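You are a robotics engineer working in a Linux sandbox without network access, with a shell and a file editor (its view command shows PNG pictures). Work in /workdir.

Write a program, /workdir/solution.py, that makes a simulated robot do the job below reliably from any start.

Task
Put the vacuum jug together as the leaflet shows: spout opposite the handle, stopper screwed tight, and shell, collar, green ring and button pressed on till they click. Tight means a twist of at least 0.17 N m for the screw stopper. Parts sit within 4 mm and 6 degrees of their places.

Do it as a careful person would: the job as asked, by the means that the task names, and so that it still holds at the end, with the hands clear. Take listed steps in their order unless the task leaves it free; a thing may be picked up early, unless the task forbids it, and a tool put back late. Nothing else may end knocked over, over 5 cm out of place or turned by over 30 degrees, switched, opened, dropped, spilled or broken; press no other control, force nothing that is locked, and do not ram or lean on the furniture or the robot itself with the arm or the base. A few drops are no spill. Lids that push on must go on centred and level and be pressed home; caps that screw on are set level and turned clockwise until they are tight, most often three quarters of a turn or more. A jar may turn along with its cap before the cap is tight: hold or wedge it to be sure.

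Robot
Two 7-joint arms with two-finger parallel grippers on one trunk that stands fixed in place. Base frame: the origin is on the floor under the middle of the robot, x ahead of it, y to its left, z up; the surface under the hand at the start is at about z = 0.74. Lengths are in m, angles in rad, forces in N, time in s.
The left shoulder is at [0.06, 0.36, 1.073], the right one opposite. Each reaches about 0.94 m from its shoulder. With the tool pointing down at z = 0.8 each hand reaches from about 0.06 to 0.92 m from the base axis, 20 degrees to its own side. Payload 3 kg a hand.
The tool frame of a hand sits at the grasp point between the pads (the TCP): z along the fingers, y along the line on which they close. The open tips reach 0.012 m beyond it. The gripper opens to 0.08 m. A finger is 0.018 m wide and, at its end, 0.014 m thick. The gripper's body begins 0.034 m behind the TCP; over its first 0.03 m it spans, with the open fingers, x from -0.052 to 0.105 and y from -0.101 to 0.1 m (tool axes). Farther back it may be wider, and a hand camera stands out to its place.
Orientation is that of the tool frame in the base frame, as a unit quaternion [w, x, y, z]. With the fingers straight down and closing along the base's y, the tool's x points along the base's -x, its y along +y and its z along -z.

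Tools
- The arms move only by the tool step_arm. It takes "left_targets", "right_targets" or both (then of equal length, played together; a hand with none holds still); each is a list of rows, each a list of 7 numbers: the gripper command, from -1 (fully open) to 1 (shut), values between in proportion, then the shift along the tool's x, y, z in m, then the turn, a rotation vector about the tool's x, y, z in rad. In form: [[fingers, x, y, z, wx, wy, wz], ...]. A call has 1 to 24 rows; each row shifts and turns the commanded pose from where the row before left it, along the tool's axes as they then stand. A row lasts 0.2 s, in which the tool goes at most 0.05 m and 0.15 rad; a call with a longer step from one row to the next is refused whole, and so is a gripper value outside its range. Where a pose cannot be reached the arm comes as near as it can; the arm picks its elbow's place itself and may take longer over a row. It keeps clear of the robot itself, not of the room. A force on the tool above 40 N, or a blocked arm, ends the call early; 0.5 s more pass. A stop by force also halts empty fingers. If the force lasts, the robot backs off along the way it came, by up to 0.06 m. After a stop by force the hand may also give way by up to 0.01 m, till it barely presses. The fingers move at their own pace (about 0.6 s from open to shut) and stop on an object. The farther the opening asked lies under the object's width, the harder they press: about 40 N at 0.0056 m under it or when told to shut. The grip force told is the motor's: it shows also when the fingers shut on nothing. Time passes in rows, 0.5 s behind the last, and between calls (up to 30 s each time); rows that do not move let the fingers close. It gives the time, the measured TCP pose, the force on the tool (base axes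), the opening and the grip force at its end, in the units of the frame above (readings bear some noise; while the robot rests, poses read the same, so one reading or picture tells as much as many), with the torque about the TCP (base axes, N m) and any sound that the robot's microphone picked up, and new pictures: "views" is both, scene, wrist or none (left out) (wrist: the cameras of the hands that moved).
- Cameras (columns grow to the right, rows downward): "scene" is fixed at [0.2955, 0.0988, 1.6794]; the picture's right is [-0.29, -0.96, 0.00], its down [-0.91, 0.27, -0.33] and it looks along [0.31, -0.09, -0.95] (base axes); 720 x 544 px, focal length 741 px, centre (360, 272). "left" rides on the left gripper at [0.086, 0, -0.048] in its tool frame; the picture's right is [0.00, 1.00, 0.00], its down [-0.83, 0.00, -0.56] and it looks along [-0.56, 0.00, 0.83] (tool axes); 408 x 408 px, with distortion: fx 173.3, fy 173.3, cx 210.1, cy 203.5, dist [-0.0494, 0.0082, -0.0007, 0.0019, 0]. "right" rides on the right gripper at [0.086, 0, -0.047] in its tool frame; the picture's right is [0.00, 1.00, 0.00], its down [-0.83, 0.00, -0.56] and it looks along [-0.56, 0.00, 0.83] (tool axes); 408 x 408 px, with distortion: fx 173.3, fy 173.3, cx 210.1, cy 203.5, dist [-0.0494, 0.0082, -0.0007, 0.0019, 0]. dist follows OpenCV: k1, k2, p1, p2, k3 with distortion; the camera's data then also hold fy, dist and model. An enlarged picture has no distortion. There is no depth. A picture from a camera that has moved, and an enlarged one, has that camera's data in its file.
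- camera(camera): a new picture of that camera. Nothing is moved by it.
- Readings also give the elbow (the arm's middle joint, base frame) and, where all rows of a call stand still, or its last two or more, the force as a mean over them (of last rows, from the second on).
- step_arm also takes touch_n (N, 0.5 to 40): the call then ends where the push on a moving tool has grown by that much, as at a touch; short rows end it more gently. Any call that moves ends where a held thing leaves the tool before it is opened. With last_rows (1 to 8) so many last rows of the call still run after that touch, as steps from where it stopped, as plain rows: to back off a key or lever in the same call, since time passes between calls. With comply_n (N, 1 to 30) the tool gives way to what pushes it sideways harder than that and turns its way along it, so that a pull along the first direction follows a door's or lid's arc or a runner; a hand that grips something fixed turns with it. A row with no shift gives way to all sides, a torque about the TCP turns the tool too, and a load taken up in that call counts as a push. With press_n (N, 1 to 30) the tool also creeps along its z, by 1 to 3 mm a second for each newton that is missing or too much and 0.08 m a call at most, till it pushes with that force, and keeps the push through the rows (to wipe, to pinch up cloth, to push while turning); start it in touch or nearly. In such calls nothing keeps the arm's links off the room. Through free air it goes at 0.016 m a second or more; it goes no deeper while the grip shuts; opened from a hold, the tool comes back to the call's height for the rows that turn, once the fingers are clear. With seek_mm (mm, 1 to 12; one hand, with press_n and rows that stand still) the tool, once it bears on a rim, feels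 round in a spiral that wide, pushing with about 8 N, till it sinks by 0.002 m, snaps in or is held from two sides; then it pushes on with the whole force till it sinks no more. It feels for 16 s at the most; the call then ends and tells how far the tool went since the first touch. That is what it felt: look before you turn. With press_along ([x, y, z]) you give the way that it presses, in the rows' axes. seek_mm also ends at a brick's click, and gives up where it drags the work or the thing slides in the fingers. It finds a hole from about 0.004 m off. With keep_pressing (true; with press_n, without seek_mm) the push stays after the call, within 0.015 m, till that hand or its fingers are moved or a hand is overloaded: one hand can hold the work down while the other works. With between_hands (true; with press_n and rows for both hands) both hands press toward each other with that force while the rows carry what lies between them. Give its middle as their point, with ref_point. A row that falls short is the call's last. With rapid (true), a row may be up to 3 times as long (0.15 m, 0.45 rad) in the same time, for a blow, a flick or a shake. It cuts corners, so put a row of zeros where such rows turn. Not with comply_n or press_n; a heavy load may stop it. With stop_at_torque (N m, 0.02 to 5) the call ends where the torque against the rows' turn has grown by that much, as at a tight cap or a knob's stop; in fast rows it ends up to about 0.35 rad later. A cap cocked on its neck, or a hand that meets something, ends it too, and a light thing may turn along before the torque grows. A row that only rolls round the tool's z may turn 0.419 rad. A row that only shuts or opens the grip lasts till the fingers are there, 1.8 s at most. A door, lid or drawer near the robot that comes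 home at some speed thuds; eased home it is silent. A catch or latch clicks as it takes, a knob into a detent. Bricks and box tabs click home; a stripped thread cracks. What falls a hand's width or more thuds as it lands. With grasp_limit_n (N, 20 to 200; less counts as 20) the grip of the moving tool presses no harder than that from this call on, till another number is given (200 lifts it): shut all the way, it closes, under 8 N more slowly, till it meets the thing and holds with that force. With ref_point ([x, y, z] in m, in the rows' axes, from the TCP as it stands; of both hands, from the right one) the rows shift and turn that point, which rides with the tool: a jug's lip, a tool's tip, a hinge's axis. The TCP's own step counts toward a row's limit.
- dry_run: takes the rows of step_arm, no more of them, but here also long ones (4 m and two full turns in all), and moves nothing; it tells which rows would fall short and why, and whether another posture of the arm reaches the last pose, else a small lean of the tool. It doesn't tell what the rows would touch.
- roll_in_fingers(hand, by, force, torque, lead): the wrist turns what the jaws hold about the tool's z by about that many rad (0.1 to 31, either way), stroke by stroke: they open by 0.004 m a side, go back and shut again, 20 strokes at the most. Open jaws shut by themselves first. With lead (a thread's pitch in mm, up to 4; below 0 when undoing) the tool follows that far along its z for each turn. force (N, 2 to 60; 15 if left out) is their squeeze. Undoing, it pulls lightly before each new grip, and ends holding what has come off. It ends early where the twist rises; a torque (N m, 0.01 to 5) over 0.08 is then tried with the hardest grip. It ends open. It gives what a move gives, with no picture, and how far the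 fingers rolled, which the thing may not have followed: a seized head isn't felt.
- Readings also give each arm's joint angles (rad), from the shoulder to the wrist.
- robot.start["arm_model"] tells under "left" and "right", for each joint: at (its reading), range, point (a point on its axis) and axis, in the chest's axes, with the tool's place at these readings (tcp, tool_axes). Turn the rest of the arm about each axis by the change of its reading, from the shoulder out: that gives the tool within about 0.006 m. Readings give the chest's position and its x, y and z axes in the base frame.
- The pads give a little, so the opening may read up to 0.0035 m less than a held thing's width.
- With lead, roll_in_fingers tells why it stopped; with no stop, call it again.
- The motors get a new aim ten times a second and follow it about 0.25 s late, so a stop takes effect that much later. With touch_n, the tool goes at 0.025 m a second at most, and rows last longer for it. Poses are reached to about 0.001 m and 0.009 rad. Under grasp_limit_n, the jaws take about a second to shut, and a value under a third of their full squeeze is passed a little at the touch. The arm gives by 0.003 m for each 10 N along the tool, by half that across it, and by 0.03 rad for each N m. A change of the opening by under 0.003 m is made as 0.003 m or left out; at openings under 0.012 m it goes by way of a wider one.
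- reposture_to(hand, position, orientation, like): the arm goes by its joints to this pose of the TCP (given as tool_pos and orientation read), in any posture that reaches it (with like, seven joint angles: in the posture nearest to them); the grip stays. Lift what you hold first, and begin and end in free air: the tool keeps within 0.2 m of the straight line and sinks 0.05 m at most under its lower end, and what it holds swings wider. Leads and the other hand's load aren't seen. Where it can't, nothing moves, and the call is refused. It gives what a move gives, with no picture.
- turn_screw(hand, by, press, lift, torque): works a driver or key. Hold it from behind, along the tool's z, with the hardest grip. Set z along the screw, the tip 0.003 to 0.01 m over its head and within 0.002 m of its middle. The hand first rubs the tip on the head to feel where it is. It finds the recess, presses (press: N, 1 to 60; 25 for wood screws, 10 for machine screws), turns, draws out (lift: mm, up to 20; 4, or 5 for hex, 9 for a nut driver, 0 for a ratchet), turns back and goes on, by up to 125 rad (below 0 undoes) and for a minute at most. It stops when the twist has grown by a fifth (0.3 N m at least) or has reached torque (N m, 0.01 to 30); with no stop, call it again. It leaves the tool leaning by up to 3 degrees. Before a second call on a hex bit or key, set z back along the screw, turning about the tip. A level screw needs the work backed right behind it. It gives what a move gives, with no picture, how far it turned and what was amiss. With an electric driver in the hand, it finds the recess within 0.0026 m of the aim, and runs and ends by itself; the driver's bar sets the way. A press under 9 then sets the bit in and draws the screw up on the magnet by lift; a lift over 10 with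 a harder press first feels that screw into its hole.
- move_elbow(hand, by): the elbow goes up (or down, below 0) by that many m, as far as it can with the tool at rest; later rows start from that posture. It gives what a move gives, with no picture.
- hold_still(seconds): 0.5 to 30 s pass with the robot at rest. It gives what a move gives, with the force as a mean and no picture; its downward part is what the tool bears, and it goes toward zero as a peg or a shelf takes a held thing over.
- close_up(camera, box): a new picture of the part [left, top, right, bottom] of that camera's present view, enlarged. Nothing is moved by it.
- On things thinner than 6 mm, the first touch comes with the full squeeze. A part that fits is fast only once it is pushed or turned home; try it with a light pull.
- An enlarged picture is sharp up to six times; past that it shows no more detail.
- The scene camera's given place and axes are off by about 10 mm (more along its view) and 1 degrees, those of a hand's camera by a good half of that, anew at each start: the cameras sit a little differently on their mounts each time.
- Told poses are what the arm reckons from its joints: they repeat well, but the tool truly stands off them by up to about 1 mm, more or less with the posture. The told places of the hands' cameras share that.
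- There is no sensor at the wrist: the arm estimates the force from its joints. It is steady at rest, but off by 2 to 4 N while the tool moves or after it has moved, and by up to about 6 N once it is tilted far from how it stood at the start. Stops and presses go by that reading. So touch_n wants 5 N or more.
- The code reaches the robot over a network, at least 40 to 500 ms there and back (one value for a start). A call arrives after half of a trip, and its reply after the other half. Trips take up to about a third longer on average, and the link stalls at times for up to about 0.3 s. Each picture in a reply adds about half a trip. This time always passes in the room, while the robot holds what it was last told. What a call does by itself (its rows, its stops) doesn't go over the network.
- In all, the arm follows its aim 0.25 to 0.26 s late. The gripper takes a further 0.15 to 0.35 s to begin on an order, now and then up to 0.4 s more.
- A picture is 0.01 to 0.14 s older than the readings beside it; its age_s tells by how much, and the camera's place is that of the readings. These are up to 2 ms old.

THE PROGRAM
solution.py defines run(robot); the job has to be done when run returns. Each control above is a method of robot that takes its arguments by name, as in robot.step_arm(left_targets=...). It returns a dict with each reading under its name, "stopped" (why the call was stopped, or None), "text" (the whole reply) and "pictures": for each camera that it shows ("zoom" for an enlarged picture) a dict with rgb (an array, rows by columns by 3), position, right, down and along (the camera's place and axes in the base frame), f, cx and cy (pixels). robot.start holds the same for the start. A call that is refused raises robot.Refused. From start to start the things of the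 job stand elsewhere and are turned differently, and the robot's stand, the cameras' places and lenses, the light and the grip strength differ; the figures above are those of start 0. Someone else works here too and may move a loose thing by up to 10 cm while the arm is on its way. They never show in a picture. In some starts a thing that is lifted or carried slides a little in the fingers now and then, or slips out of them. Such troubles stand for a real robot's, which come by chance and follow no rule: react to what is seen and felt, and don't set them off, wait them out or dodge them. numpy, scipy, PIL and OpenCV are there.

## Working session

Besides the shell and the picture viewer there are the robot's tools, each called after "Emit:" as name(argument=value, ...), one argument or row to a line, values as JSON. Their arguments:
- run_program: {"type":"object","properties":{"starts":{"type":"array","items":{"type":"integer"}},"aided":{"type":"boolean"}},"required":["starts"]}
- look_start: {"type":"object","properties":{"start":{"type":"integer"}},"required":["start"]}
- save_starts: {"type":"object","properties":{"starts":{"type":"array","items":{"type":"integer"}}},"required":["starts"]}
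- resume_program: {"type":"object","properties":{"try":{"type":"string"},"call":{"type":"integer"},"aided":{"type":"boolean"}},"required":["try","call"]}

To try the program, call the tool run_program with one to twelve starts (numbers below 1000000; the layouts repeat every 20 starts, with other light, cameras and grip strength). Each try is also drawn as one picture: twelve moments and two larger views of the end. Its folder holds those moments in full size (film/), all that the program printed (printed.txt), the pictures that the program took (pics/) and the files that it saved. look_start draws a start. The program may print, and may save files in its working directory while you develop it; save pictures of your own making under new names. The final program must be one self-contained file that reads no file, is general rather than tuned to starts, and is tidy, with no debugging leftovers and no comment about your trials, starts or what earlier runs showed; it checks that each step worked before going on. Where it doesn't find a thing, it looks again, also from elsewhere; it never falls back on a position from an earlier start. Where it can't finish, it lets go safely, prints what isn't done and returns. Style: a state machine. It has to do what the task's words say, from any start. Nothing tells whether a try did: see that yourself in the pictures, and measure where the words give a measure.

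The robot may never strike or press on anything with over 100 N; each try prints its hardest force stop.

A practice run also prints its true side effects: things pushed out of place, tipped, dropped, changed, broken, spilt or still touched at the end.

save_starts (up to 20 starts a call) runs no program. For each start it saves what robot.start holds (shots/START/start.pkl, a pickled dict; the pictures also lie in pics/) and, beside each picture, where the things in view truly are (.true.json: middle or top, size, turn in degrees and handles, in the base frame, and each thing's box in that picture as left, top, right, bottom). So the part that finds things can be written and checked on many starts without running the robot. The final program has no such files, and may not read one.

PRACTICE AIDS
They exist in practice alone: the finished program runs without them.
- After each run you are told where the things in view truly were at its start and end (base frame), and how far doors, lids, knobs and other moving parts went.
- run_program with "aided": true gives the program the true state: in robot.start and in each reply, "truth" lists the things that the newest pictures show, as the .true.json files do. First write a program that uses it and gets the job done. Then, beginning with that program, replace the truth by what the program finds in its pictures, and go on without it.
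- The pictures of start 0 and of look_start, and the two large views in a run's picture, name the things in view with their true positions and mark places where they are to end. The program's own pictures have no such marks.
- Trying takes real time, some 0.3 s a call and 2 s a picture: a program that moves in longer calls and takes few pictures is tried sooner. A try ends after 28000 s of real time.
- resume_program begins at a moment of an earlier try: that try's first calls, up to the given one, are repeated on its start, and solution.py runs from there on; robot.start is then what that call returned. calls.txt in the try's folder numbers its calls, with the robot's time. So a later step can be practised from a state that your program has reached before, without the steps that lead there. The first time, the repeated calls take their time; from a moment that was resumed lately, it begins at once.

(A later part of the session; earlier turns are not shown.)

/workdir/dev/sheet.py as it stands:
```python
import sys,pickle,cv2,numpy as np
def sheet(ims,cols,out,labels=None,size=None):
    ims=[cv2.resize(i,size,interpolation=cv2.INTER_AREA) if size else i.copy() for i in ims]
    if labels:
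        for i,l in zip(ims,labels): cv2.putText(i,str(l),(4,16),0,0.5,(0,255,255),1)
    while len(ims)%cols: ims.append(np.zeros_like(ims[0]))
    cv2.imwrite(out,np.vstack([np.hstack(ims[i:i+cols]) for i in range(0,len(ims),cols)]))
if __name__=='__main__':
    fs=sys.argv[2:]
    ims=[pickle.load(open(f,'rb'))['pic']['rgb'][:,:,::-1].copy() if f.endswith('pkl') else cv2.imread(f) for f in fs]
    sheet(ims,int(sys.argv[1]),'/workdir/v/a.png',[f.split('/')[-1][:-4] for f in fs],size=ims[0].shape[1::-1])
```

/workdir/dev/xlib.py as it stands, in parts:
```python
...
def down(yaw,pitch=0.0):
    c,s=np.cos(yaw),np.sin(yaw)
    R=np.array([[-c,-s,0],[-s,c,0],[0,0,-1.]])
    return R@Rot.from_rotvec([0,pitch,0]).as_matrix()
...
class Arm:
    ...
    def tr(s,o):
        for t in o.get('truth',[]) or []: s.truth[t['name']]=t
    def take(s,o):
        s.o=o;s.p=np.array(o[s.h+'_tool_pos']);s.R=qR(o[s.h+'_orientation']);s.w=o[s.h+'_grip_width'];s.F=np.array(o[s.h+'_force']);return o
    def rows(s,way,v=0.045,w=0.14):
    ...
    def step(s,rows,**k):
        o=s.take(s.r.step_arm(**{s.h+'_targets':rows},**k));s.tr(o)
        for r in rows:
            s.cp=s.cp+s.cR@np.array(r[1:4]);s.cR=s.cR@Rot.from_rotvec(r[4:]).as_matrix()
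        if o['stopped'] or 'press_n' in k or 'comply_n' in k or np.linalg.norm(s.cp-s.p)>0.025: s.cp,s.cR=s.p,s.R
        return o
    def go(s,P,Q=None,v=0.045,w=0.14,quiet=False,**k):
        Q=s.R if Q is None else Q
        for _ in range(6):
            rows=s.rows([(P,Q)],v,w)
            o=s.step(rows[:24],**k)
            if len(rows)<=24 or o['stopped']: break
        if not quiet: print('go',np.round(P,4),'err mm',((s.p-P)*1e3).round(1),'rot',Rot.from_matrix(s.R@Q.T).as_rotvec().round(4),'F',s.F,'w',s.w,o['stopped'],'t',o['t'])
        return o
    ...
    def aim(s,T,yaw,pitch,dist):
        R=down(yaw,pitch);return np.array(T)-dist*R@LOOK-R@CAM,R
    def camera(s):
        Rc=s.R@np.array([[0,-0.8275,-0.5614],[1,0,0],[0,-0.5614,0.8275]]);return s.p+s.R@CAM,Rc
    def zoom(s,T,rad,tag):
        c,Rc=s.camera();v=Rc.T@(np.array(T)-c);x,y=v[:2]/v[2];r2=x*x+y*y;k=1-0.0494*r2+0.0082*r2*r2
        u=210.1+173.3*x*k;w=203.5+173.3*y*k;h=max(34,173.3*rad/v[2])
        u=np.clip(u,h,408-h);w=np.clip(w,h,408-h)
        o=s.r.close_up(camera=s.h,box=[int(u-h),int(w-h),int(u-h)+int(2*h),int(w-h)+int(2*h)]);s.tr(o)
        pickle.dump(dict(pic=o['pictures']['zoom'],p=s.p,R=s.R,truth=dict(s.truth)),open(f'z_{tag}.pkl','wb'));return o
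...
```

View /workdir/v/a.png

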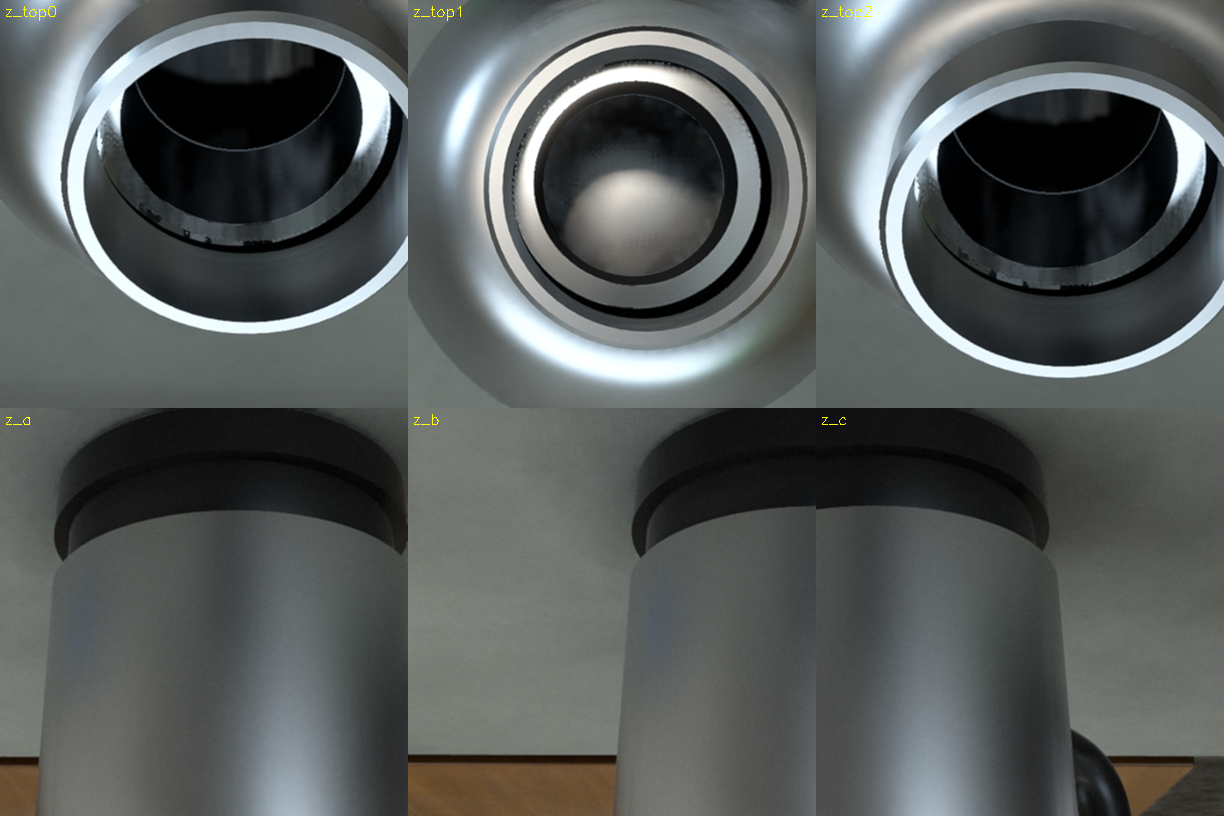

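```bash
cd /workdir; python3 -c "
import pickle,glob,numpy as np
from scipy.spatial.transform import Rotation as Rot
np.set_printoptions(suppress=True,precision=4,linewidth=150)
for f in sorted(glob.glob('runs/003_start12/z_*.pkl'))[:8]+sorted(glob.glob('runs/005_start12/w_*.pkl')):
    d=pickle.load(open(f,'rb'));c=d['pic'];R=d['R']
    print(f[-12:],R.T@(c['position']-d['p']),R.T@c['along'],R.T@c['right'],c['f'],c['cx'],c['cy'],c['age_s'])
"; cat runs/003_start12/pics/0*zoom.json | head -c 400
```

```text
/z_bask0.pkl [ 0.0858 -0.0004 -0.0489] [-0.5611  0.0001  0.8278] [-0.0014  1.     -0.0011] 1036.0 204.7 206.8 0.02
/z_bask1.pkl [ 0.0853 -0.0004 -0.0485] [-0.5623  0.0005  0.8269] [ 0.      1.     -0.0006] 976.8 204.9 206.7 0.019
2/z_but0.pkl [ 0.0852 -0.001  -0.0483] [-0.5633  0.0002  0.8262] [ 0.0001  1.     -0.0001] 1034.7 204.7 200.7 0.027
2/z_but1.pkl [ 0.0847 -0.0005 -0.048 ] [-0.5621  0.0002  0.8271] [-0.0001  1.     -0.0003] 1034.7 210.9 200.7 0.018
2/z_col0.pkl [ 0.0857 -0.0006 -0.0484] [-0.5615  0.0001  0.8275] [ 0.0002  1.     -0.0001] 1036.0 204.7 206.8 0.031
2/z_col1.pkl [ 0.0845 -0.0008 -0.0482] [-0.5625  0.0003  0.8268] [-0.001  1.    -0.001] 991.6 202.1 203.7 0.042
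/z_foot0.pkl [ 0.086  -0.0009 -0.0485] [-0.5633  0.      0.8263] [-0.0013  1.     -0.0008] 1036.0 204.7 212.7 0.041
/z_foot1.pkl [ 0.085  -0.0007 -0.0485] [-0.5618 -0.0009  0.8273] [-0.0014  1.      0.0001] 1015.9 208.1 381.3 0.022
t12/w_c0.pkl [ 0.0849  0.0003 -0.0456] [-0.5625 -0.0001  0.8268] [-0.0021  1.     -0.0013] 173.3 210.1 203.5 0.023
t12/w_c1.pkl [ 0.0843  0.0008 -0.0455] [-0.5637 -0.0002  0.8261] [0.0015 1.     0.0013] 173.3 210.1 203.5 0.016
t12/w_c2.pkl [ 0.0844  0.001  -0.047 ] [-0.5631 -0.0014  0.8264] [-0.0007  1.      0.0013] 173.3 210.1 203.5 0.043
t12/w_l0.pkl [ 0.0852 -0.0005 -0.0482] [-0.5613 -0.      0.8276] [-0.0014  1.     -0.0009] 173.3 210.1 203.5 0.028
t12/w_l1.pkl [ 0.0856 -0.0008 -0.0487] [-0.5621  0.0022  0.8271] [-0.0001  1.     -0.0026] 173.3 210.1 203.5 0.04
t12/w_s0.pkl [ 0.0858 -0.0009 -0.049 ] [-0.5639  0.0001  0.8259] [0.0002 1.     0.    ] 173.3 210.1 203.5 0.015
t12/w_s1.pkl [ 0.0855 -0.0005 -0.0485] [-0.5631 -0.0015  0.8264] [-0.0015  1.      0.0007] 173.3 210.1 203.5 0.029
t12/w_s2.pkl [ 0.0853 -0.0008 -0.0483] [-0.5615  0.0001  0.8275] [-0.  1. -0.] 173.3 210.1 203.5 0.02
{"position": [0.4333, 0.048, 1.0672], "right": [0.0029, 1.0, -0.0025], "down": [0.9989, -0.0027, 0.0472], "along": [0.0472, -0.0025, -0.9989], "f": 1036.0, "cx": 204.7, "cy": 212.7, "age_s": 0.041}{"position": [0.2917, 0.0474, 1.0193], "right": [0.0013, 1.0, 0.002], "down": [0.7658, -0.0022, 0.6431], "along": [0.6431, 0.0007, -0.7658], "f": 1015.9, "cx": 208.1, "cy": 381.3, "age_s": 0.022}{"positi
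```

```bash
cd /workdir; cat dev/xlib.py > solution.py; cat >> solution.py <<'E'
def run(robot):
    L=Arm(robot,'left');A=Arm(robot,'right');A.truth=T=L.truth
    np.set_printoptions(suppress=True,precision=4,linewidth=150)
    A.go([0.35,-0.5,1.15],quiet=True)
    for nm,tag in [('neck seal','seal'),('screw stopper','stop')]:
        c=np.array(T[nm]['centre']);i=0
        for h,pitch in [(0.97,0),(0.89,0),(0.95,0.5)]:
            for yaw in [-2.2,-1.1,0,1.1,2.2]:
                if pitch and abs(yaw)>1.2: continue
                L.go([c[0],c[1],h],down(yaw,pitch),quiet=True)
                p0,R0=L.p,L.R
                if i%2==0:
                    L.take(robot.hold_still(seconds=1.0))
                o=L.zoom(c,0.035,f'{tag}{i:02d}');pic=o['pictures']['zoom']
                if tag=='seal': print(i,(L.p-p0)*1e3,(L.p-L.cp)*1e3,L.R.T@(pic['position']-L.p)*1e3,'has pose' if 'left_tool_pos' in o else '')
                i+=1
        L.go([c[0],c[1],0.99],down(0),quiet=True)
    print(o.keys(),robot.camera(camera='left').keys())
    o=L.step([[-1,0,0,0.01,0,0,0]],views='wrist');pic=o['pictures']['left'];print(L.R.T@(pic['position']-L.p)*1e3)
    o=L.step([[-1,0.02,0,0.01,0,0,0]],views='wrist');pic=o['pictures']['left'];print(L.R.T@(pic['position']-L.p)*1e3)
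    o=L.step([[-1,0.02,0,0.01,0,0,0.1]],views='wrist');pic=o['pictures']['left'];print(L.R.T@(pic['position']-L.p)*1e3)
    for k in range(3):
        L.take(robot.hold_still(seconds=0.5));pic=robot.camera(camera='left')['pictures']['left'];print(L.p,pic['position'])
E
```

```text
(no output)
```

Emit:
run_program(
  starts=[2],
  aided=true,
)

```text
start 2: the program ran to its end; ended at 100 s after 79 calls; force stops 0; side effects: none; picture: runs/008_start2/film.png
truly, at the start (base frame, m): jug foot middle [0.514, 0.07, 0.757], turned -94.0 degrees; liner cushion middle [0.59, 0.192, 0.748], turned -89.0 degrees; mirrored flask liner middle [0.639, 0.284, 0.822], turned 173.0 degrees; neck seal middle [0.649, 0.009, 0.747], turned 31.0 degrees; tea leaf basket middle [0.63, -0.142, 0.781], turned -138.0 degrees; steel jug shell middle [0.335, 0.266, 0.781], turned -28.0 degrees; spout collar middle [0.516, -0.076, 0.763], turned 125.0 degrees; screw stopper middle [0.378, 0.038, 0.762], turned -166.0 degrees; marker ring middle [0.426, -0.2, 0.745], turned 109.0 degrees; pouring button middle [0.603, -0.064, 0.751], turned -112.0 degrees; oval serving board middle [0.618, -0.46, 0.832], turned -90.0 degrees; oval serving board middle [0.676, -0.46, 0.832], turned -90.0 degrees; oval serving board middle [0.734, -0.46, 0.832], turned -90.0 degrees; jug leaflet middle [0.826, -0.054, 0.873], turned -96.0 degrees; board holder middle [0.704, -0.46, 0.777], turned -90.0 degrees; oval serving board middle [0.792, -0.46, 0.832], turned -90.0 degrees
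truly, at the end (base frame, m): jug foot middle [0.514, 0.07, 0.757], turned -94.0 degrees; liner cushion middle [0.59, 0.192, 0.748], turned -89.0 degrees; mirrored flask liner middle [0.639, 0.284, 0.822], turned 173.0 degrees; neck seal middle [0.649, 0.009, 0.747], turned 31.0 degrees; tea leaf basket middle [0.63, -0.142, 0.781], turned -138.0 degrees; steel jug shell middle [0.335, 0.266, 0.781], turned -28.0 degrees; spout collar middle [0.516, -0.076, 0.763], turned 125.0 degrees; screw stopper middle [0.378, 0.038, 0.762], turned -166.0 degrees; marker ring middle [0.426, -0.2, 0.745], turned 109.0 degrees; pouring button middle [0.603, -0.064, 0.751], turned -112.0 degrees; oval serving board middle [0.618, -0.46, 0.832], turned -90.0 degrees
0 [ 0.  -0.1  0. ] [-0.4 -0.5 -0.2] [ 86.7633   0.5378 -48.3224] 
1 [0. 0. 0.] [-0.5 -0.2 -0.2] [ 86.0289   1.1996 -48.0546] 
2 [-0.1  0.4  0.1] [-0.1 -0.7  0.1] [ 85.3051   0.8293 -48.4707] 
3 [0. 0. 0.] [-0.8 -0.4 -0.1] [ 85.3367   0.0259 -48.5108] 
4 [ 0.   1.4 -1.2] [-0.8 -0.4  0.3] [ 85.5351  -0.6761 -48.3491] 
5 [0. 0. 0.] [0. 0. 0.] [ 85.619   -0.6216 -48.349 ] 
6 [ 0.  -0.1  0. ] [ 0.  -0.1  0. ] [ 85.4513  -0.7306 -48.3492] 
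7 [0. 0. 0.] [-0.3  0.   0.1] [ 84.9936   0.2606 -48.3909] 
8 [0.  0.1 0.1] [ 0.3 -0.3 -0.4] [ 84.8478  -0.0794 -48.3116] 
9 [0. 0. 0.] [-0.3 -0.6  0.2] [ 85.5681  -0.533  -48.2828] 
10 [ 0.  -0.1  0.1] [ 0.  -0.1  0.1] [ 85.487   -0.4592 -48.1826] 
11 [0. 0. 0.] [-0.7  0.1 -0.8] [ 85.7539   0.8114 -48.7043] 
12 [ 0.  -0.1 -0.1] [-0.7  0.3 -0.4] [ 85.5341   0.0871 -48.968 ] 
dict_keys(['stopped', 'text', '5.96 times; it has an f, cx and cy of its own', 'truth', 'pictures']) dict_keys(['stopped', 'text', 'taken', 'truth', 'pictures'])
[ 84.9945   0.7    -48.4604]
[ 85.1955   0.7703 -48.3297]
[ 85.3915   0.6819 -48.3296]
[0.3386 0.0383 0.9607] [0.2539 0.0473 1.0094]
[0.3386 0.0383 0.9607] [0.254  0.0473 1.0094]
[0.3386 0.0383 0.9607] [0.254  0.0473 1.0094]
```

```bash
cd /workdir; cat > dev/vis0.py <<'E'
import numpy as np, cv2, pickle, glob
from scipy.spatial.transform import Rotation as Rot
from scipy.optimize import least_squares
np.set_printoptions(suppress=True,precision=3,linewidth=170)
def rot(v): return Rot.from_rotvec(v).as_matrix()
class View:
    def __init__(s,pic,m=np.zeros(6)):
        s.pic=pic;s.rgb=pic['rgb'];R=np.column_stack([pic['right'],pic['down'],pic['along']]);u,_,vt=np.linalg.svd(R);s.R0=u@vt;s.p0=np.array(pic['position']);s.set(m)
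        s.im=cv2.GaussianBlur(np.sqrt(s.rgb.astype(np.float32)+4),(0,0),0.8)
    def set(s,m): s.R=s.R0@rot(m[3:]);s.p=s.p0+s.R0@m[:3]
    def proj(s,P):
        v=(P-s.p)@s.R;return v[...,:2]/v[...,2:]*s.pic['f']+[s.pic['cx'],s.pic['cy']]
    def ray(s,uv):
        return s.R@np.array([(uv[0]-s.pic['cx'])/s.pic['f'],(uv[1]-s.pic['cy'])/s.pic['f'],1])
def circ(r,z,n=72):
    a=np.arange(n)*2*np.pi/n;return np.c_[r*np.cos(a),r*np.sin(a),np.full(n,z)],np.c_[-np.sin(a),np.cos(a),np.zeros(n)]
def profiles(v,P,T,W,step=0.5):
    u=v.proj(P);t=v.proj(P+1e-4*T)-u;t/=np.linalg.norm(t,axis=1)[:,None];n=np.c_[t[:,1],-t[:,0]]
    s=np.arange(-W,W+.01,step);acc=0
    for k in(-1.5,0,1.5):
        q=(u[:,None]+s[None,:,None]*n[:,None]+k*t[:,None]).astype(np.float32)
        acc=acc+cv2.remap(v.im,q[...,0],q[...,1],cv2.INTER_CUBIC,borderMode=cv2.BORDER_REPLICATE)
    g=np.linalg.norm(np.gradient(acc/3,step,axis=1),axis=2);return u,n,s,g
def peak(s,g,sig):
    k=np.argmax((g*np.exp(-.5*(s/sig)**2))[:,1:-1],1)+1;i=np.arange(len(g))
    for _ in range(4):
        k=np.clip(k+(g[i,k+1]>g[i,k]).astype(int)-(g[i,k-1]>g[i,k]),1,len(s)-2)
    a,b,c=g[i,k-1],g[i,k],g[i,k+1];d=np.clip(.5*(a-c)/np.minimum(a-2*b+c,-1e-9),-1,1)
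    return s[k]+d*(s[1]-s[0]),b
def fitcirc(v,c,circles):
    P,T=map(np.vstack,zip(*[circ(*k) for k in circles]));c=np.array(c,float)
    gx=np.linalg.norm(np.dstack([cv2.Sobel(v.im,-1,1,0),cv2.Sobel(v.im,-1,0,1)]),axis=2);gx=cv2.GaussianBlur(np.minimum(gx,6),(0,0),1.5)
    best=-1
    for sc in np.arange(.93,1.071,.02):
        cc=v.p+(c-v.p)*sc;u=np.round(v.proj(P+cc)).astype(int);pad=np.pad(gx,200);D=70;acc=np.zeros((2*D+1,2*D+1))
        for x,y in np.clip(u,-100,500): acc+=pad[y+200-D:y+201+D,x+200-D:x+201+D]
        if acc.max()>best:
            best=acc.max();y,x=np.unravel_index(acc.argmax(),acc.shape);c1=v.p+v.ray(v.proj(cc)+[x-D,y-D])*((cc-v.p)@v.R[:,2])
    c=c1
    for sig in(3,2,1.5):
        u,n,s,g=profiles(v,P+c,T,6);d,b=peak(s,g,sig);tgt=(u*n).sum(1)+d
        r=least_squares(lambda x:(v.proj(P+x)*n).sum(1)-tgt,c,loss='cauchy',f_scale=.4,x_scale=1e-3);c=r.x
    return c,np.median(np.abs(r.fun))
E
cat > dev/t1.py <<'E'
from vis0 import *
obs=[]
for li,(tag,nm,cs,z) in enumerate([('seal','neck seal',[(0.0145,0)],0.754),('stop','screw stopper',[(0.0100,0)],0.784)]):
    for f in sorted(glob.glob(f'../runs/008_start2/z_{tag}*.pkl')):
        d=pickle.load(open(f,'rb'));v=View(d['pic']);c0=np.array(d['truth'][nm]['centre']);c0[2]=z
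        c,e=fitcirc(v,c0,cs);obs.append((li,v,v.proj(c),np.linalg.norm(c-v.p),d,c0,e))
for src in('cam','tool'):
    if src=='tool':
        off=np.mean([o[4]['R'].T@(o[1].p0-o[4]['p']) for o in obs],0)
        for o in obs: o[1].p0=o[4]['p']+o[4]['R']@off
    def res(x,full=False):
        out=[]
        for li,v,uv,dist,d,c0,e in obs:
            v.set(x[:6]);c=x[6+3*li:9+3*li];D=(c-v.p)@v.R[:,2]
            out.append([*((v.proj(c)-uv)/v.pic['f']*D*1e3),(np.linalg.norm(c-v.p)/dist-1)*100])
        out=np.array(out)
        return out if full else np.r_[out[:,:2].ravel()/0.2,x[:3]/.006,x[3:6]/.01,(x[8]-.754)/.001,(x[11]-.784)/.001]
    r=least_squares(res,np.r_[np.zeros(6),obs[0][5],obs[-1][5]],loss='soft_l1',x_scale=1e-3)
    print(src,r.x[:6]*1e3,(r.x[6:9]-obs[0][5])*1e3,(r.x[9:]-obs[-1][5])*1e3);R=res(r.x,True);print('rms',np.sqrt((R[:,:2]**2).mean(0)))
    if src=='cam': print(np.c_[R,[o[6] for o in obs]].T.round(2));np.save('m008.npy',r.x)
E
cd dev; python3 t1.py
```

```text
cam [ -3.336  -4.595  -1.043  -0.252  12.625 -12.798] [0.413 0.547 0.234] [ 1.245 -0.138  0.184]
rms [0.164 0.137]
[[ 0.13  0.08 -0.15 -0.19 -0.18 -0.17 -0.14 -0.09 -0.11  0.04 -0.01 -0.03  0.13  0.29  0.09  0.17  0.15 -0.13  0.17  0.18 -0.32 -0.31  0.17  0.13  0.08 -0.13]
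 [-0.16  0.1  -0.08 -0.25  0.13  0.11  0.04 -0.18 -0.13  0.26  0.24 -0.03 -0.15 -0.16 -0.02 -0.05 -0.04  0.12  0.12  0.08 -0.12  0.06 -0.05 -0.02  0.25  0.03]
 [ 0.25  0.33  0.36  0.31  0.2   0.21  0.19  0.61  0.45  0.26  0.16  0.15  0.22 -4.5  -4.69 -4.68 -4.65 -4.72 -4.72 -4.66 -4.31 -4.34 -4.38 -4.31 -4.61 -4.53]
 [ 0.07  0.06  0.05  0.07  0.05  0.05  0.04  0.07  0.06  0.06  0.06  0.06  0.05  0.08  0.08  0.06  0.05  0.04  0.06  0.06  0.11  0.07  0.07  0.07  0.08  0.05]]
tool [ -3.592  -4.431  -0.078   2.359  14.5   -13.409] [-0.152 -0.072 -0.018] [ 0.644 -0.823  0.081]
rms [0.21  0.171]
```

```bash
cd /workdir; cat dev/xlib.py > solution.py; cat >> solution.py <<'E'
def run(robot):
    L=Arm(robot,'left');A=Arm(robot,'right');A.truth=T=L.truth
    np.set_printoptions(suppress=True,precision=4,linewidth=150)
    A.go([0.3,-0.55,1.15],quiet=True)
    for name,tag,rad,yaws in [('neck seal','seal',0.03,(-.5,-.5,-.5)),('jug foot','foot',0.06,(0,-.5,-.5)),('liner cushion','cush',0.03,(0,0,0.3)),('screw stopper','stop',0.035,(0,-1,-1)),('marker ring','ring',0.03,(-1,-1,-1)),('spout collar','col',0.05,(0,-1,-1)),('tea leaf basket','bask',0.05,(-.5,-.5,-.5)),('pouring button','but',0.02,(-.5,-.5,-.5)),('mirrored flask liner','liner',0.1,(0,-.6,-.6)),('steel jug shell','shell',0.11,(0,-1.2,-2.0))]:
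        c=np.array(T[name]['centre'])
        for j,(pitch,d) in enumerate([(0.55,0.26),(0.0,0.24),(-0.5,0.33)] ):
            if tag in('liner','shell'): d+=0.08
            P,Q=L.aim(c,yaws[j],pitch,d)
            L.go([P[0],P[1],max(P[2],0.98)],Q,quiet=True)
            if P[1]<0.1 and P[2]<0.98: L.go([P[0],P[1],max(P[2],0.9)],Q,quiet=True)
            L.take(robot.hold_still(seconds=0.5))
            L.zoom(c,rad,f'{tag}{j}')
            if tag=='liner': L.zoom(c+[0,0,0.08],0.03,f'{tag}{j+3}')
            if L.p[2]<0.97: L.go([P[0],P[1],0.98],Q,quiet=True)
    c=np.array([0.335,0.266,0.79])
    for j,(yaw,pitch) in enumerate([(1.08,-0.3),(1.08,0.3),(2.3,0),(-0.5,0.55)]):
        P,Q=L.aim(c,yaw,pitch,0.36)
        L.go(P,down(L.yaw if hasattr(L,'yaw') else 0),quiet=True);L.go(P,Q);L.yaw=yaw;L.take(robot.hold_still(seconds=0.5));L.zoom(c,0.11,f'shell{j+3}')
    L.go([0.4,0.4,1.15],down(0))
    A.g=1.0
    for deg in (60,75,85):
        Q=down(0,np.radians(deg))
        A.go([0.33,-0.33,0.95],Q,quiet=True);A.go([0.33,-0.33,0.83],Q,quiet=True)
        A.go([0.33,-0.33,0.74],Q,v=0.01,touch_n=5);print(deg,A.p[2]-0.74)
        A.go([0.33,-0.33,0.95],Q,quiet=True)
E
```

```text
(no output)
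```

Emit:
run_program(
  starts=[2],
  aided=true,
)

```text
start 2: the program ran to its end; ended at 194 s after 157 calls; force stops 0; side effects: none; picture: runs/009_start2/film.png
truly, at the start (base frame, m): jug foot middle [0.514, 0.07, 0.757], turned -94.0 degrees; liner cushion middle [0.59, 0.192, 0.748], turned -89.0 degrees; mirrored flask liner middle [0.639, 0.284, 0.822], turned 173.0 degrees; neck seal middle [0.649, 0.009, 0.747], turned 31.0 degrees; tea leaf basket middle [0.63, -0.142, 0.781], turned -138.0 degrees; steel jug shell middle [0.335, 0.266, 0.781], turned -28.0 degrees; spout collar middle [0.516, -0.076, 0.763], turned 125.0 degrees; screw stopper middle [0.378, 0.038, 0.762], turned -166.0 degrees; marker ring middle [0.426, -0.2, 0.745], turned 109.0 degrees; pouring button middle [0.603, -0.064, 0.751], turned -112.0 degrees; oval serving board middle [0.618, -0.46, 0.832], turned -90.0 degrees; oval serving board middle [0.676, -0.46, 0.832], turned -90.0 degrees; oval serving board middle [0.734, -0.46, 0.832], turned -90.0 degrees; jug leaflet middle [0.826, -0.054, 0.873], turned -96.0 degrees; board holder middle [0.704, -0.46, 0.777], turned -90.0 degrees; oval serving board middle [0.792, -0.46, 0.832], turned -90.0 degrees
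truly, at the end (base frame, m): jug foot middle [0.514, 0.07, 0.757], turned -94.0 degrees; liner cushion middle [0.59, 0.192, 0.748], turned -89.0 degrees; mirrored flask liner middle [0.639, 0.284, 0.822], turned 173.0 degrees; neck seal middle [0.649, 0.009, 0.747], turned 31.0 degrees; tea leaf basket middle [0.63, -0.142, 0.781], turned -138.0 degrees; steel jug shell middle [0.335, 0.266, 0.781], turned -28.0 degrees; spout collar middle [0.516, -0.076, 0.763], turned 125.0 degrees; screw stopper middle [0.378, 0.038, 0.762], turned -166.0 degrees; marker ring middle [0.426, -0.2, 0.745], turned 109.0 degrees; pouring button middle [0.603, -0.064, 0.751], turned -112.0 degrees; oval serving board middle [0.625, -0.464, 0.832], turned -90.0 degrees; oval serving board middle [0.683, -0.464, 0.832], turned -90.0 degrees; board holder middle [0.711, -0.464, 0.777], turned -90.0 degrees; oval serving board middle [0.741, -0.464, 0.832], turned -90.0 degrees
go [0.2479 0.103  0.9944] err mm [-0.4 -0.3 -0. ] rot [ 0.0018 -0.0039  0.0063] F [-2.5  1.4 -0.2] w 0.0801 None t 149.1
go [0.3175 0.2333 1.063 ] err mm [ 0.3 -0.3 -0.4] rot [-0.0033 -0.0024  0.0017] F [-0.5  2.5  0.9] w 0.0801 None t 153.3
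go [0.4124 0.1794 1.0399] err mm [ 0.4  0.8 -1.1] rot [0.     0.     0.0011] F [-2.  -0.4  1.2] w 0.0801 None t 159.1
go [0.3628 0.2508 1.0637] err mm [-0.5  0.4 -0.8] rot [-0.0003  0.0021 -0.0017] F [-0.3  3.2  1. ] w 0.0801 None t 166.5
go [0.4  0.4  1.15] err mm [-0.2 -0.5 -0.6] rot [ 0.004  0.002 -0.002] F [-1.6  1.8  1.4] w 0.0801 None t 170.3
go [ 0.33 -0.33  0.74] err mm [-0.1  0.3 22.2] rot [ 0.     -0.0017  0.    ] F [-0.9  1.   0.9] w 0.0 stopped in row 8 (right hand): the force on the tool changed by as much as was asked; the commanded pose now lies on the row's line, as far along as the tool got t 177.4
60 0.022199999999999998
go [ 0.33 -0.33  0.74] err mm [ 0.   0.5 38.6] rot [ 0.    -0.002  0.   ] F [-1.1 -1.2  0.4] w 0.0 stopped in row 6 (right hand): the force on the tool changed by as much as was asked; the commanded pose now lies on the row's line, as far along as the tool got t 184.4
75 0.03859999999999997
go [ 0.33 -0.33  0.74] err mm [-0.1 -0.2 47.8] rot [0.0028 0.001  0.0001] F [-0.3 -0.6  0.9] w 0.0 stopped in row 9 (right hand): the force on the tool changed by as much as was asked; the commanded pose now lies on the row's line, as far along as the tool got t 192.1
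85 0.047799999999999954
```

```bash
cd /workdir/dev; cat > t2.py <<'E'
from vis0 import *
m=np.load('m008.npy')[:6]
from scipy.signal import find_peaks
# radial gradient peaks on the plane z, from the top views
def radial(tag,nm,z,cs,rmax,off=0):
    d=pickle.load(open(f'../runs/009_start2/z_{tag}.pkl','rb'));v=View(d['pic'],m);t=d['truth'][nm]
    a=np.radians(t['yaw']);c=np.array([t['centre'][0]+off*np.cos(a),t['centre'][1]+off*np.sin(a),0.74+z*1e-3])
    c1,e=fitcirc(v,c,[(r*1e-3,0) for r in cs]);dirn=c1-v.p;c2=v.p+dirn*(c[2]-v.p[2])/dirn[2]
    rr=np.arange(2,rmax,0.05);A=np.arange(180)*np.pi/90
    P=c2+np.stack([rr[None]*np.cos(A)[:,None],rr[None]*np.sin(A)[:,None],0*rr[None]*A[:,None]],-1)*1e-3
    q=v.proj(P).astype(np.float32);I=cv2.remap(v.im,q[...,0],q[...,1],cv2.INTER_CUBIC)
    g=cv2.GaussianBlur(np.minimum(np.linalg.norm(np.gradient(cv2.GaussianBlur(I,(0,0),1),axis=1),axis=2)*20,8).mean(0)[None],(0,0),1)[0]
    k,_=find_peaks(g,prominence=0.25)
    print(tag,'c',((c2-c)*1e3).round(1),'camh %.0f'%((v.p[2]-0.74)*1e3),'off %.0f'%(np.linalg.norm((v.p-c2)[:2])*1e3),[(round(float(rr[i]),2),round(float(g[i]),1)) for i in k])
radial('seal0','neck seal',14,[14.5],28)
radial('ring0','marker ring',11,[16.5],28)
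radial('cush0','liner cushion',16,[21.5],28)
radial('stop0','screw stopper',44,[9.5],30)
radial('col0','spout collar',47,[30,21],34,-0.01)
radial('bask0','tea leaf basket',55,[19.5],24)
radial('but0','pouring button',19,[14],18)
radial('foot0','jug foot',34,[47,49],56)
radial('liner3','mirrored flask liner',164,[22,17],28)
E
python3 t2.py; python3 sheet.py 4 ../runs/009_start2/z_{foot0,foot1,foot2,seal2,liner1,liner2,liner4,col2,shell0,shell2,shell3,shell5}.pkl
```

```text
seal0 c [0.6 0.6 0. ] camh 332 off 58 [(11.9, 1.1), (14.55, 7.7), (23.65, 2.4), (24.6, 3.8)]
ring0 c [0.6 0.5 0. ] camh 262 off 40 [(14.6, 1.1), (16.55, 7.0), (22.1, 3.9), (23.35, 3.0)]
cush0 c [0.8 0.  0. ] camh 326 off 17 [(21.15, 5.1)]
stop0 c [1.1 0.2 0. ] camh 282 off 17 [(8.85, 1.1), (9.6, 7.6), (15.1, 3.5), (16.05, 0.9), (23.75, 3.0), (24.6, 1.9)]
col0 c [0.5 0.5 0. ] camh 285 off 23 [(17.1, 1.6), (20.4, 4.2), (21.45, 5.8), (28.5, 5.1), (29.65, 7.5)]
bask0 c [0.6 0.7 0. ] camh 315 off 107 [(3.9, 3.2), (10.8, 0.6), (16.65, 0.5), (19.25, 7.7)]
but0 c [0.2 1.  0. ] camh 265 off 44 [(12.1, 1.1), (14.0, 6.0)]
foot0 c [0.3 0.2 0. ] camh 277 off 17 [(18.7, 2.3), (20.2, 3.3), (21.8, 3.4), (22.65, 2.7), (38.5, 2.3), (40.4, 2.2), (45.9, 7.3), (47.25, 3.8), (47.95, 4.1), (51.85, 0.6)]
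liner3 c [1.1 0.5 0. ] camh 423 off 22 [(3.05, 0.6), (15.3, 2.9), (18.05, 6.3), (22.05, 5.4), (27.35, 0.5)]
```

View /workdir/v/a.png

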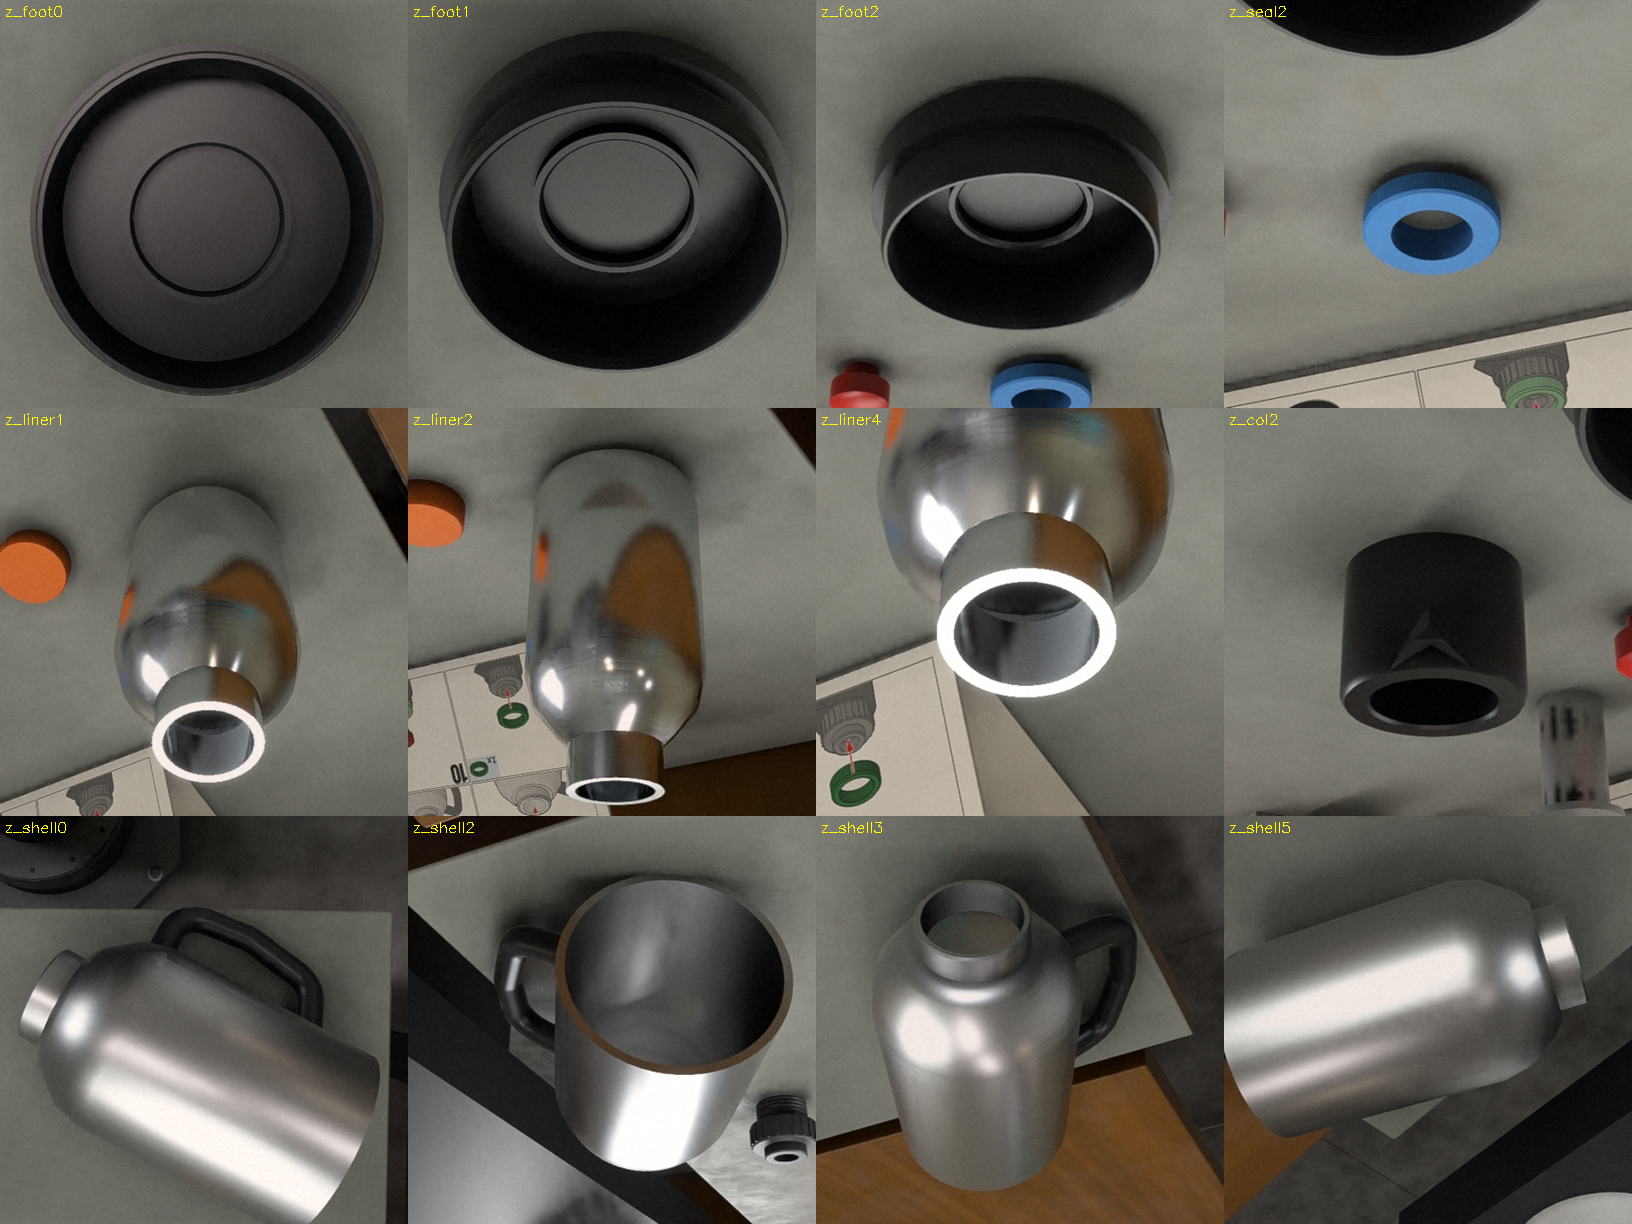

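```bash
cd /workdir/dev; cat > t3.py <<'E'
from vis0 import *
import sys
m=np.load('m008.npy')[:6]
def load(tag):
    d=pickle.load(open(f'../runs/009_start2/z_{tag}.pkl','rb'));return View(d['pic'],m),d['truth']
def rz(tags,nm,z,cs,rmax,zmax,off=0,zmin=-1):
    vs=[load(t)[0] for t in tags];t=load(tags[0])[1][nm]
    a=np.radians(t['yaw']);c=np.array([t['centre'][0]+off*np.cos(a),t['centre'][1]+off*np.sin(a),0.74+z*1e-3])
    A=0;b=0
    for v in vs:
        c1,e=fitcirc(v,c,[(r*1e-3,0) for r in cs]);d=(c1-v.p)/np.linalg.norm(c1-v.p);M=np.eye(3)-np.outer(d,d);A=A+M;b=b+M@v.p
    c2=np.linalg.solve(A,b);print(nm,((c2-c)*1e3).round(2))
    rr=np.arange(0,rmax,0.125);zz=np.arange(zmin,zmax,0.125);out=[]
    for v in vs:
        gx,gy=cv2.Sobel(v.im,-1,1,0)/8,cv2.Sobel(v.im,-1,0,1)/8;acc=0
        for A in np.arange(90)*np.pi/45:
            P=np.array([c2[0],c2[1],c2[2]-z*1e-3])+np.stack(np.broadcast_arrays(rr[None]*np.cos(A),rr[None]*np.sin(A),zz[:,None]),-1)*1e-3
            q=v.proj(P);tt=v.proj(P+1e-4*np.array([-np.sin(A),np.cos(A),0]))-q;tt/=np.linalg.norm(tt,axis=2)[...,None];q=q.astype(np.float32)
            g=cv2.remap(gx,q[...,0],q[...,1],1)*tt[...,1:]-cv2.remap(gy,q[...,0],q[...,1],1)*tt[...,:1]
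            acc=acc+np.sqrt(np.linalg.norm(g,axis=2))
        out.append(acc/90)
    o=np.dstack(out);S=o.sum(2);mx=cv2.dilate(S,np.ones((9,5)));k=np.argwhere((S==mx)&(S>np.percentile(S,90)));k=sorted(k,key=lambda i:-S[tuple(i)])[:14]
    print([(round(float(rr[j]),1),round(float(zz[i]),1),round(float(S[i,j]),2)) for i,j in k])
    return (np.clip(o/o.max((0,1)),0,1)**2*255).astype(np.uint8)[::-1]
ims=[rz(['foot0','foot1','foot2'],'jug foot',34,[46,48],56,38),
rz(['seal0','seal1','seal2'],'neck seal',14,[14.55],28,38),
rz(['ring0','ring1','ring2'],'marker ring',11,[16.55],28,38),
rz(['cush0','cush1','cush2'],'liner cushion',16,[21.2],25,38),
rz(['but0','but1','but2'],'pouring button',19,[14],18,38),]
ims2=[rz(['stop0','stop1','stop2'],'screw stopper',44,[9.6,15.1],30,60),
rz(['col0','col1','col2'],'spout collar',47,[21.45,28.5],34,60,-0.01),
rz(['bask0','bask1','bask2'],'tea leaf basket',55,[19.25],24,86,zmin=25),
rz(['liner3','liner4','liner5'],'mirrored flask liner',164,[22,18],46,170,zmin=109)]
a=np.hstack(ims);b=np.hstack(ims2);b=np.pad(b,((0,0),(0,a.shape[1]-b.shape[1]),(0,0)))
cv2.imwrite('../v/a.png',np.vstack([a,b]))
E
python3 t3.py
```

```text
jug foot [0.28 0.22 0.88]
[(45.6, 34.4, 4.41), (23.4, 11.5, 3.67), (23.5, 10.6, 3.64), (22.5, 5.4, 3.52), (23.2, 14.1, 3.31), (47.0, 33.9, 3.26), (22.2, 10.4, 3.26), (23.9, 7.8, 3.21), (24.1, 2.5, 3.03), (22.1, 13.0, 2.83), (25.6, 11.2, 2.72), (48.0, 32.5, 2.44), (24.8, 8.9, 2.33), (44.5, 5.6, 2.22)]
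neck seal [0.44 1.   1.47]
[(14.5, 14.0, 4.48), (24.6, 13.0, 3.03), (23.9, 14.2, 2.51), (0.0, 24.5, 2.14), (0.0, 31.9, 2.05), (24.8, 6.2, 2.05), (14.2, 0.6, 1.78), (13.1, 2.0, 1.77), (24.2, 1.2, 1.74), (13.9, 4.1, 1.73), (13.8, 5.8, 1.72), (1.0, 30.9, 1.71), (13.4, 21.1, 1.69), (26.1, 5.1, 1.59)]
marker ring [0.65 1.08 1.65]
[(16.4, 11.0, 3.44), (23.5, 9.2, 2.51), (22.0, 11.0, 2.29), (0.0, 17.5, 2.28), (0.6, 17.6, 2.27), (16.2, 13.4, 1.95), (21.9, 8.8, 1.88), (23.6, 0.1, 1.88), (0.0, 28.0, 1.79), (3.2, 18.6, 1.7), (15.9, 5.8, 1.68), (0.2, -1.0, 1.62), (21.2, -1.0, 1.61), (16.0, 1.2, 1.61)]
liner cushion [0.51 0.34 1.35]
[(20.9, 16.0, 3.24), (22.0, 1.8, 2.32), (20.1, 32.6, 1.33), (0.0, -0.6, 1.26), (0.4, -0.5, 1.26), (20.2, 35.6, 1.26), (24.6, 3.9, 1.25), (0.0, 30.5, 1.25), (0.4, 30.5, 1.24)]
pouring button [0.02 1.34 1.2 ]
[(14.0, 19.0, 3.27), (14.0, 9.2, 2.17), (0.0, 12.4, 2.14), (12.4, 21.0, 1.78), (2.5, 13.2, 1.58), (0.0, 1.6, 1.57), (0.0, 35.9, 1.52), (12.9, 0.8, 1.52), (0.1, 26.8, 1.5), (12.0, 17.9, 1.49), (9.8, 16.9, 1.46), (5.1, 14.5, 1.45), (4.1, 14.0, 1.44), (9.1, 16.5, 1.43)]
screw stopper [1.05 0.34 1.31]
[(9.5, 43.9, 3.92), (25.0, 35.0, 2.34), (0.0, 52.0, 2.13), (24.0, 36.1, 2.08), (9.5, 35.2, 2.07), (9.8, 39.6, 2.06), (15.1, 44.1, 1.94), (9.9, 37.9, 1.94), (25.9, 34.0, 1.93), (16.0, 35.8, 1.89), (7.0, 46.8, 1.89), (10.2, 34.1, 1.88), (0.0, 54.8, 1.86), (0.0, 31.0, 1.86)]
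spout collar [0.9  0.85 0.52]
[(28.8, 46.9, 2.96), (20.1, 46.2, 2.92), (21.4, 47.1, 2.58), (21.5, 46.1, 2.46), (29.8, 45.1, 2.39), (30.2, 42.2, 2.29), (0.0, 54.1, 2.26), (0.0, 38.0, 2.12), (0.8, 54.0, 2.11), (0.0, 57.8, 2.08), (29.9, 1.1, 2.05), (21.8, 44.0, 2.01), (0.9, 57.9, 1.92), (20.6, 50.5, 1.91)]
tea leaf basket [ 0.71  0.75 -0.43]
[(2.8, 84.9, 4.41), (19.2, 54.9, 4.08), (4.0, 55.1, 2.49), (4.1, 82.9, 2.48), (0.0, 45.6, 2.21), (0.0, 81.1, 2.1), (4.1, 69.5, 2.07), (4.1, 76.9, 2.05), (0.0, 25.0, 2.04), (4.1, 66.0, 2.02), (4.1, 60.0, 2.01), (4.1, 62.1, 2.01), (4.1, 64.4, 2.0), (1.0, 80.5, 2.0)]
mirrored flask liner [1.   0.86 1.58]
[(17.8, 164.1, 4.77), (22.1, 163.6, 3.71), (0.9, 159.4, 3.01), (0.2, 159.4, 2.99), (1.0, 157.8, 2.84), (0.0, 169.0, 2.81), (2.9, 158.6, 2.73), (15.1, 165.5, 2.57), (14.8, 166.6, 2.54), (19.8, 165.5, 2.52), (0.0, 144.4, 2.49), (15.4, 161.9, 2.47), (15.2, 163.4, 2.46), (3.5, 169.6, 2.44)]
```

```bash
mkdir -p /workdir/src; cd /workdir/src; cat > a_base.py <<'E'
"""Assembles the vacuum jug.

The parts are found with the hand cameras by matching their known shapes. A state
machine then takes them through the leaflet's steps and checks each one.
Lengths are in m and angles in rad, save for the outlines of the parts (mm).
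"""
import itertools

import cv2
import numpy as np
from scipy.optimize import least_squares
from scipy.spatial.transform import Rotation

MM = 0.001
TABLE_Z = 0.74
UP = np.array([0.0, 0.0, 1.0])


class Trouble(Exception):
    """A step cannot go on as it was planned."""


# ---------------------------------------------------------------- geometry

def turn(vector):
    return Rotation.from_rotvec(vector).as_matrix()


def turn_z(angle):
    return turn(angle * UP)


def turn_of(matrix):
    return Rotation.from_matrix(matrix).as_rotvec()


def unit(vector):
    return vector / np.maximum(np.linalg.norm(vector, axis=-1, keepdims=True), 1e-12)


def wrap(angle):
    return (angle + np.pi) % (2 * np.pi) - np.pi


def bearing(vector):
    return float(np.arctan2(vector[1], vector[0]))


def heading(angle):
    return np.array([np.cos(angle), np.sin(angle), 0.0])


def apart(a, b):
    """Distance of two points as seen from above."""
    return float(np.hypot(a[0] - b[0], a[1] - b[1]))


class Pose:
    def __init__(self, p=(0, 0, 0), R=np.eye(3)):
        self.p = np.array(p, float)
        self.R = np.array(R, float)

    def __matmul__(self, other):
        return Pose(self.p + self.R @ other.p, self.R @ other.R)

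    def inverse(self):
        return Pose(-self.R.T @ self.p, self.R.T)

    def place(self, points):
        return np.asarray(points) @ self.R.T + self.p

    def local(self, points):
        return (np.asarray(points) - self.p) @ self.R

    def raised(self, by):
        return Pose(self.p + by * UP, self.R)

    def at_height(self, z):
        return self.raised(z - self.p[2])

    @property
    def axis(self):
        return self.R[:, 2]

    @property
    def yaw(self):
        return bearing(self.R[:, 0])

    @property
    def tilt(self):
        return float(np.arccos(np.clip(self.axis[2], -1, 1)))


def upright(p, yaw=0.0):
    return Pose(p, turn_z(yaw))


def tool_down(p, yaw, pitch=0.0):
    """Tool pose with the fingers down and the hand camera facing along yaw."""
    return Pose(p, turn_z(yaw) @ np.diag([-1.0, 1.0, -1.0]) @ turn([0, pitch, 0]))

E
cat > ../dev/survey_prog.py <<'E'
def run(robot):
    L=Arm(robot,'left');A=Arm(robot,'right')
    log=[]
    for i,(x,dy,pitch) in enumerate([(0.36,0.115,-0.05),(0.59,0.115,0.3),(0.59,-0.115,0.3),(0.36,-0.115,-0.05)]):
        z=1.10
        rl=L.rows([([x,0.165+dy,z],down(0,pitch))]);rr=A.rows([([x,-0.185+dy,z],down(0,pitch))])
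        n=max(len(rl),len(rr))+1;pad=lambda r:r+[[-1,0,0,0,0,0,0]]*(n-len(r))
        o=robot.step_arm(left_targets=pad(rl),right_targets=pad(rr),views='wrist')
        L.take(o);A.take(o);L.cp,L.cR=L.p,L.R;A.cp,A.cR=A.p,A.R
        L.tr(o)
        for h in('left','right'): log.append((h,o['pictures'][h]))
    pickle.dump(dict(views=log,truth=L.truth),open('survey.pkl','wb'))
E
cd /workdir; cat dev/xlib.py dev/survey_prog.py > solution.py
```

```text
(no output)
```

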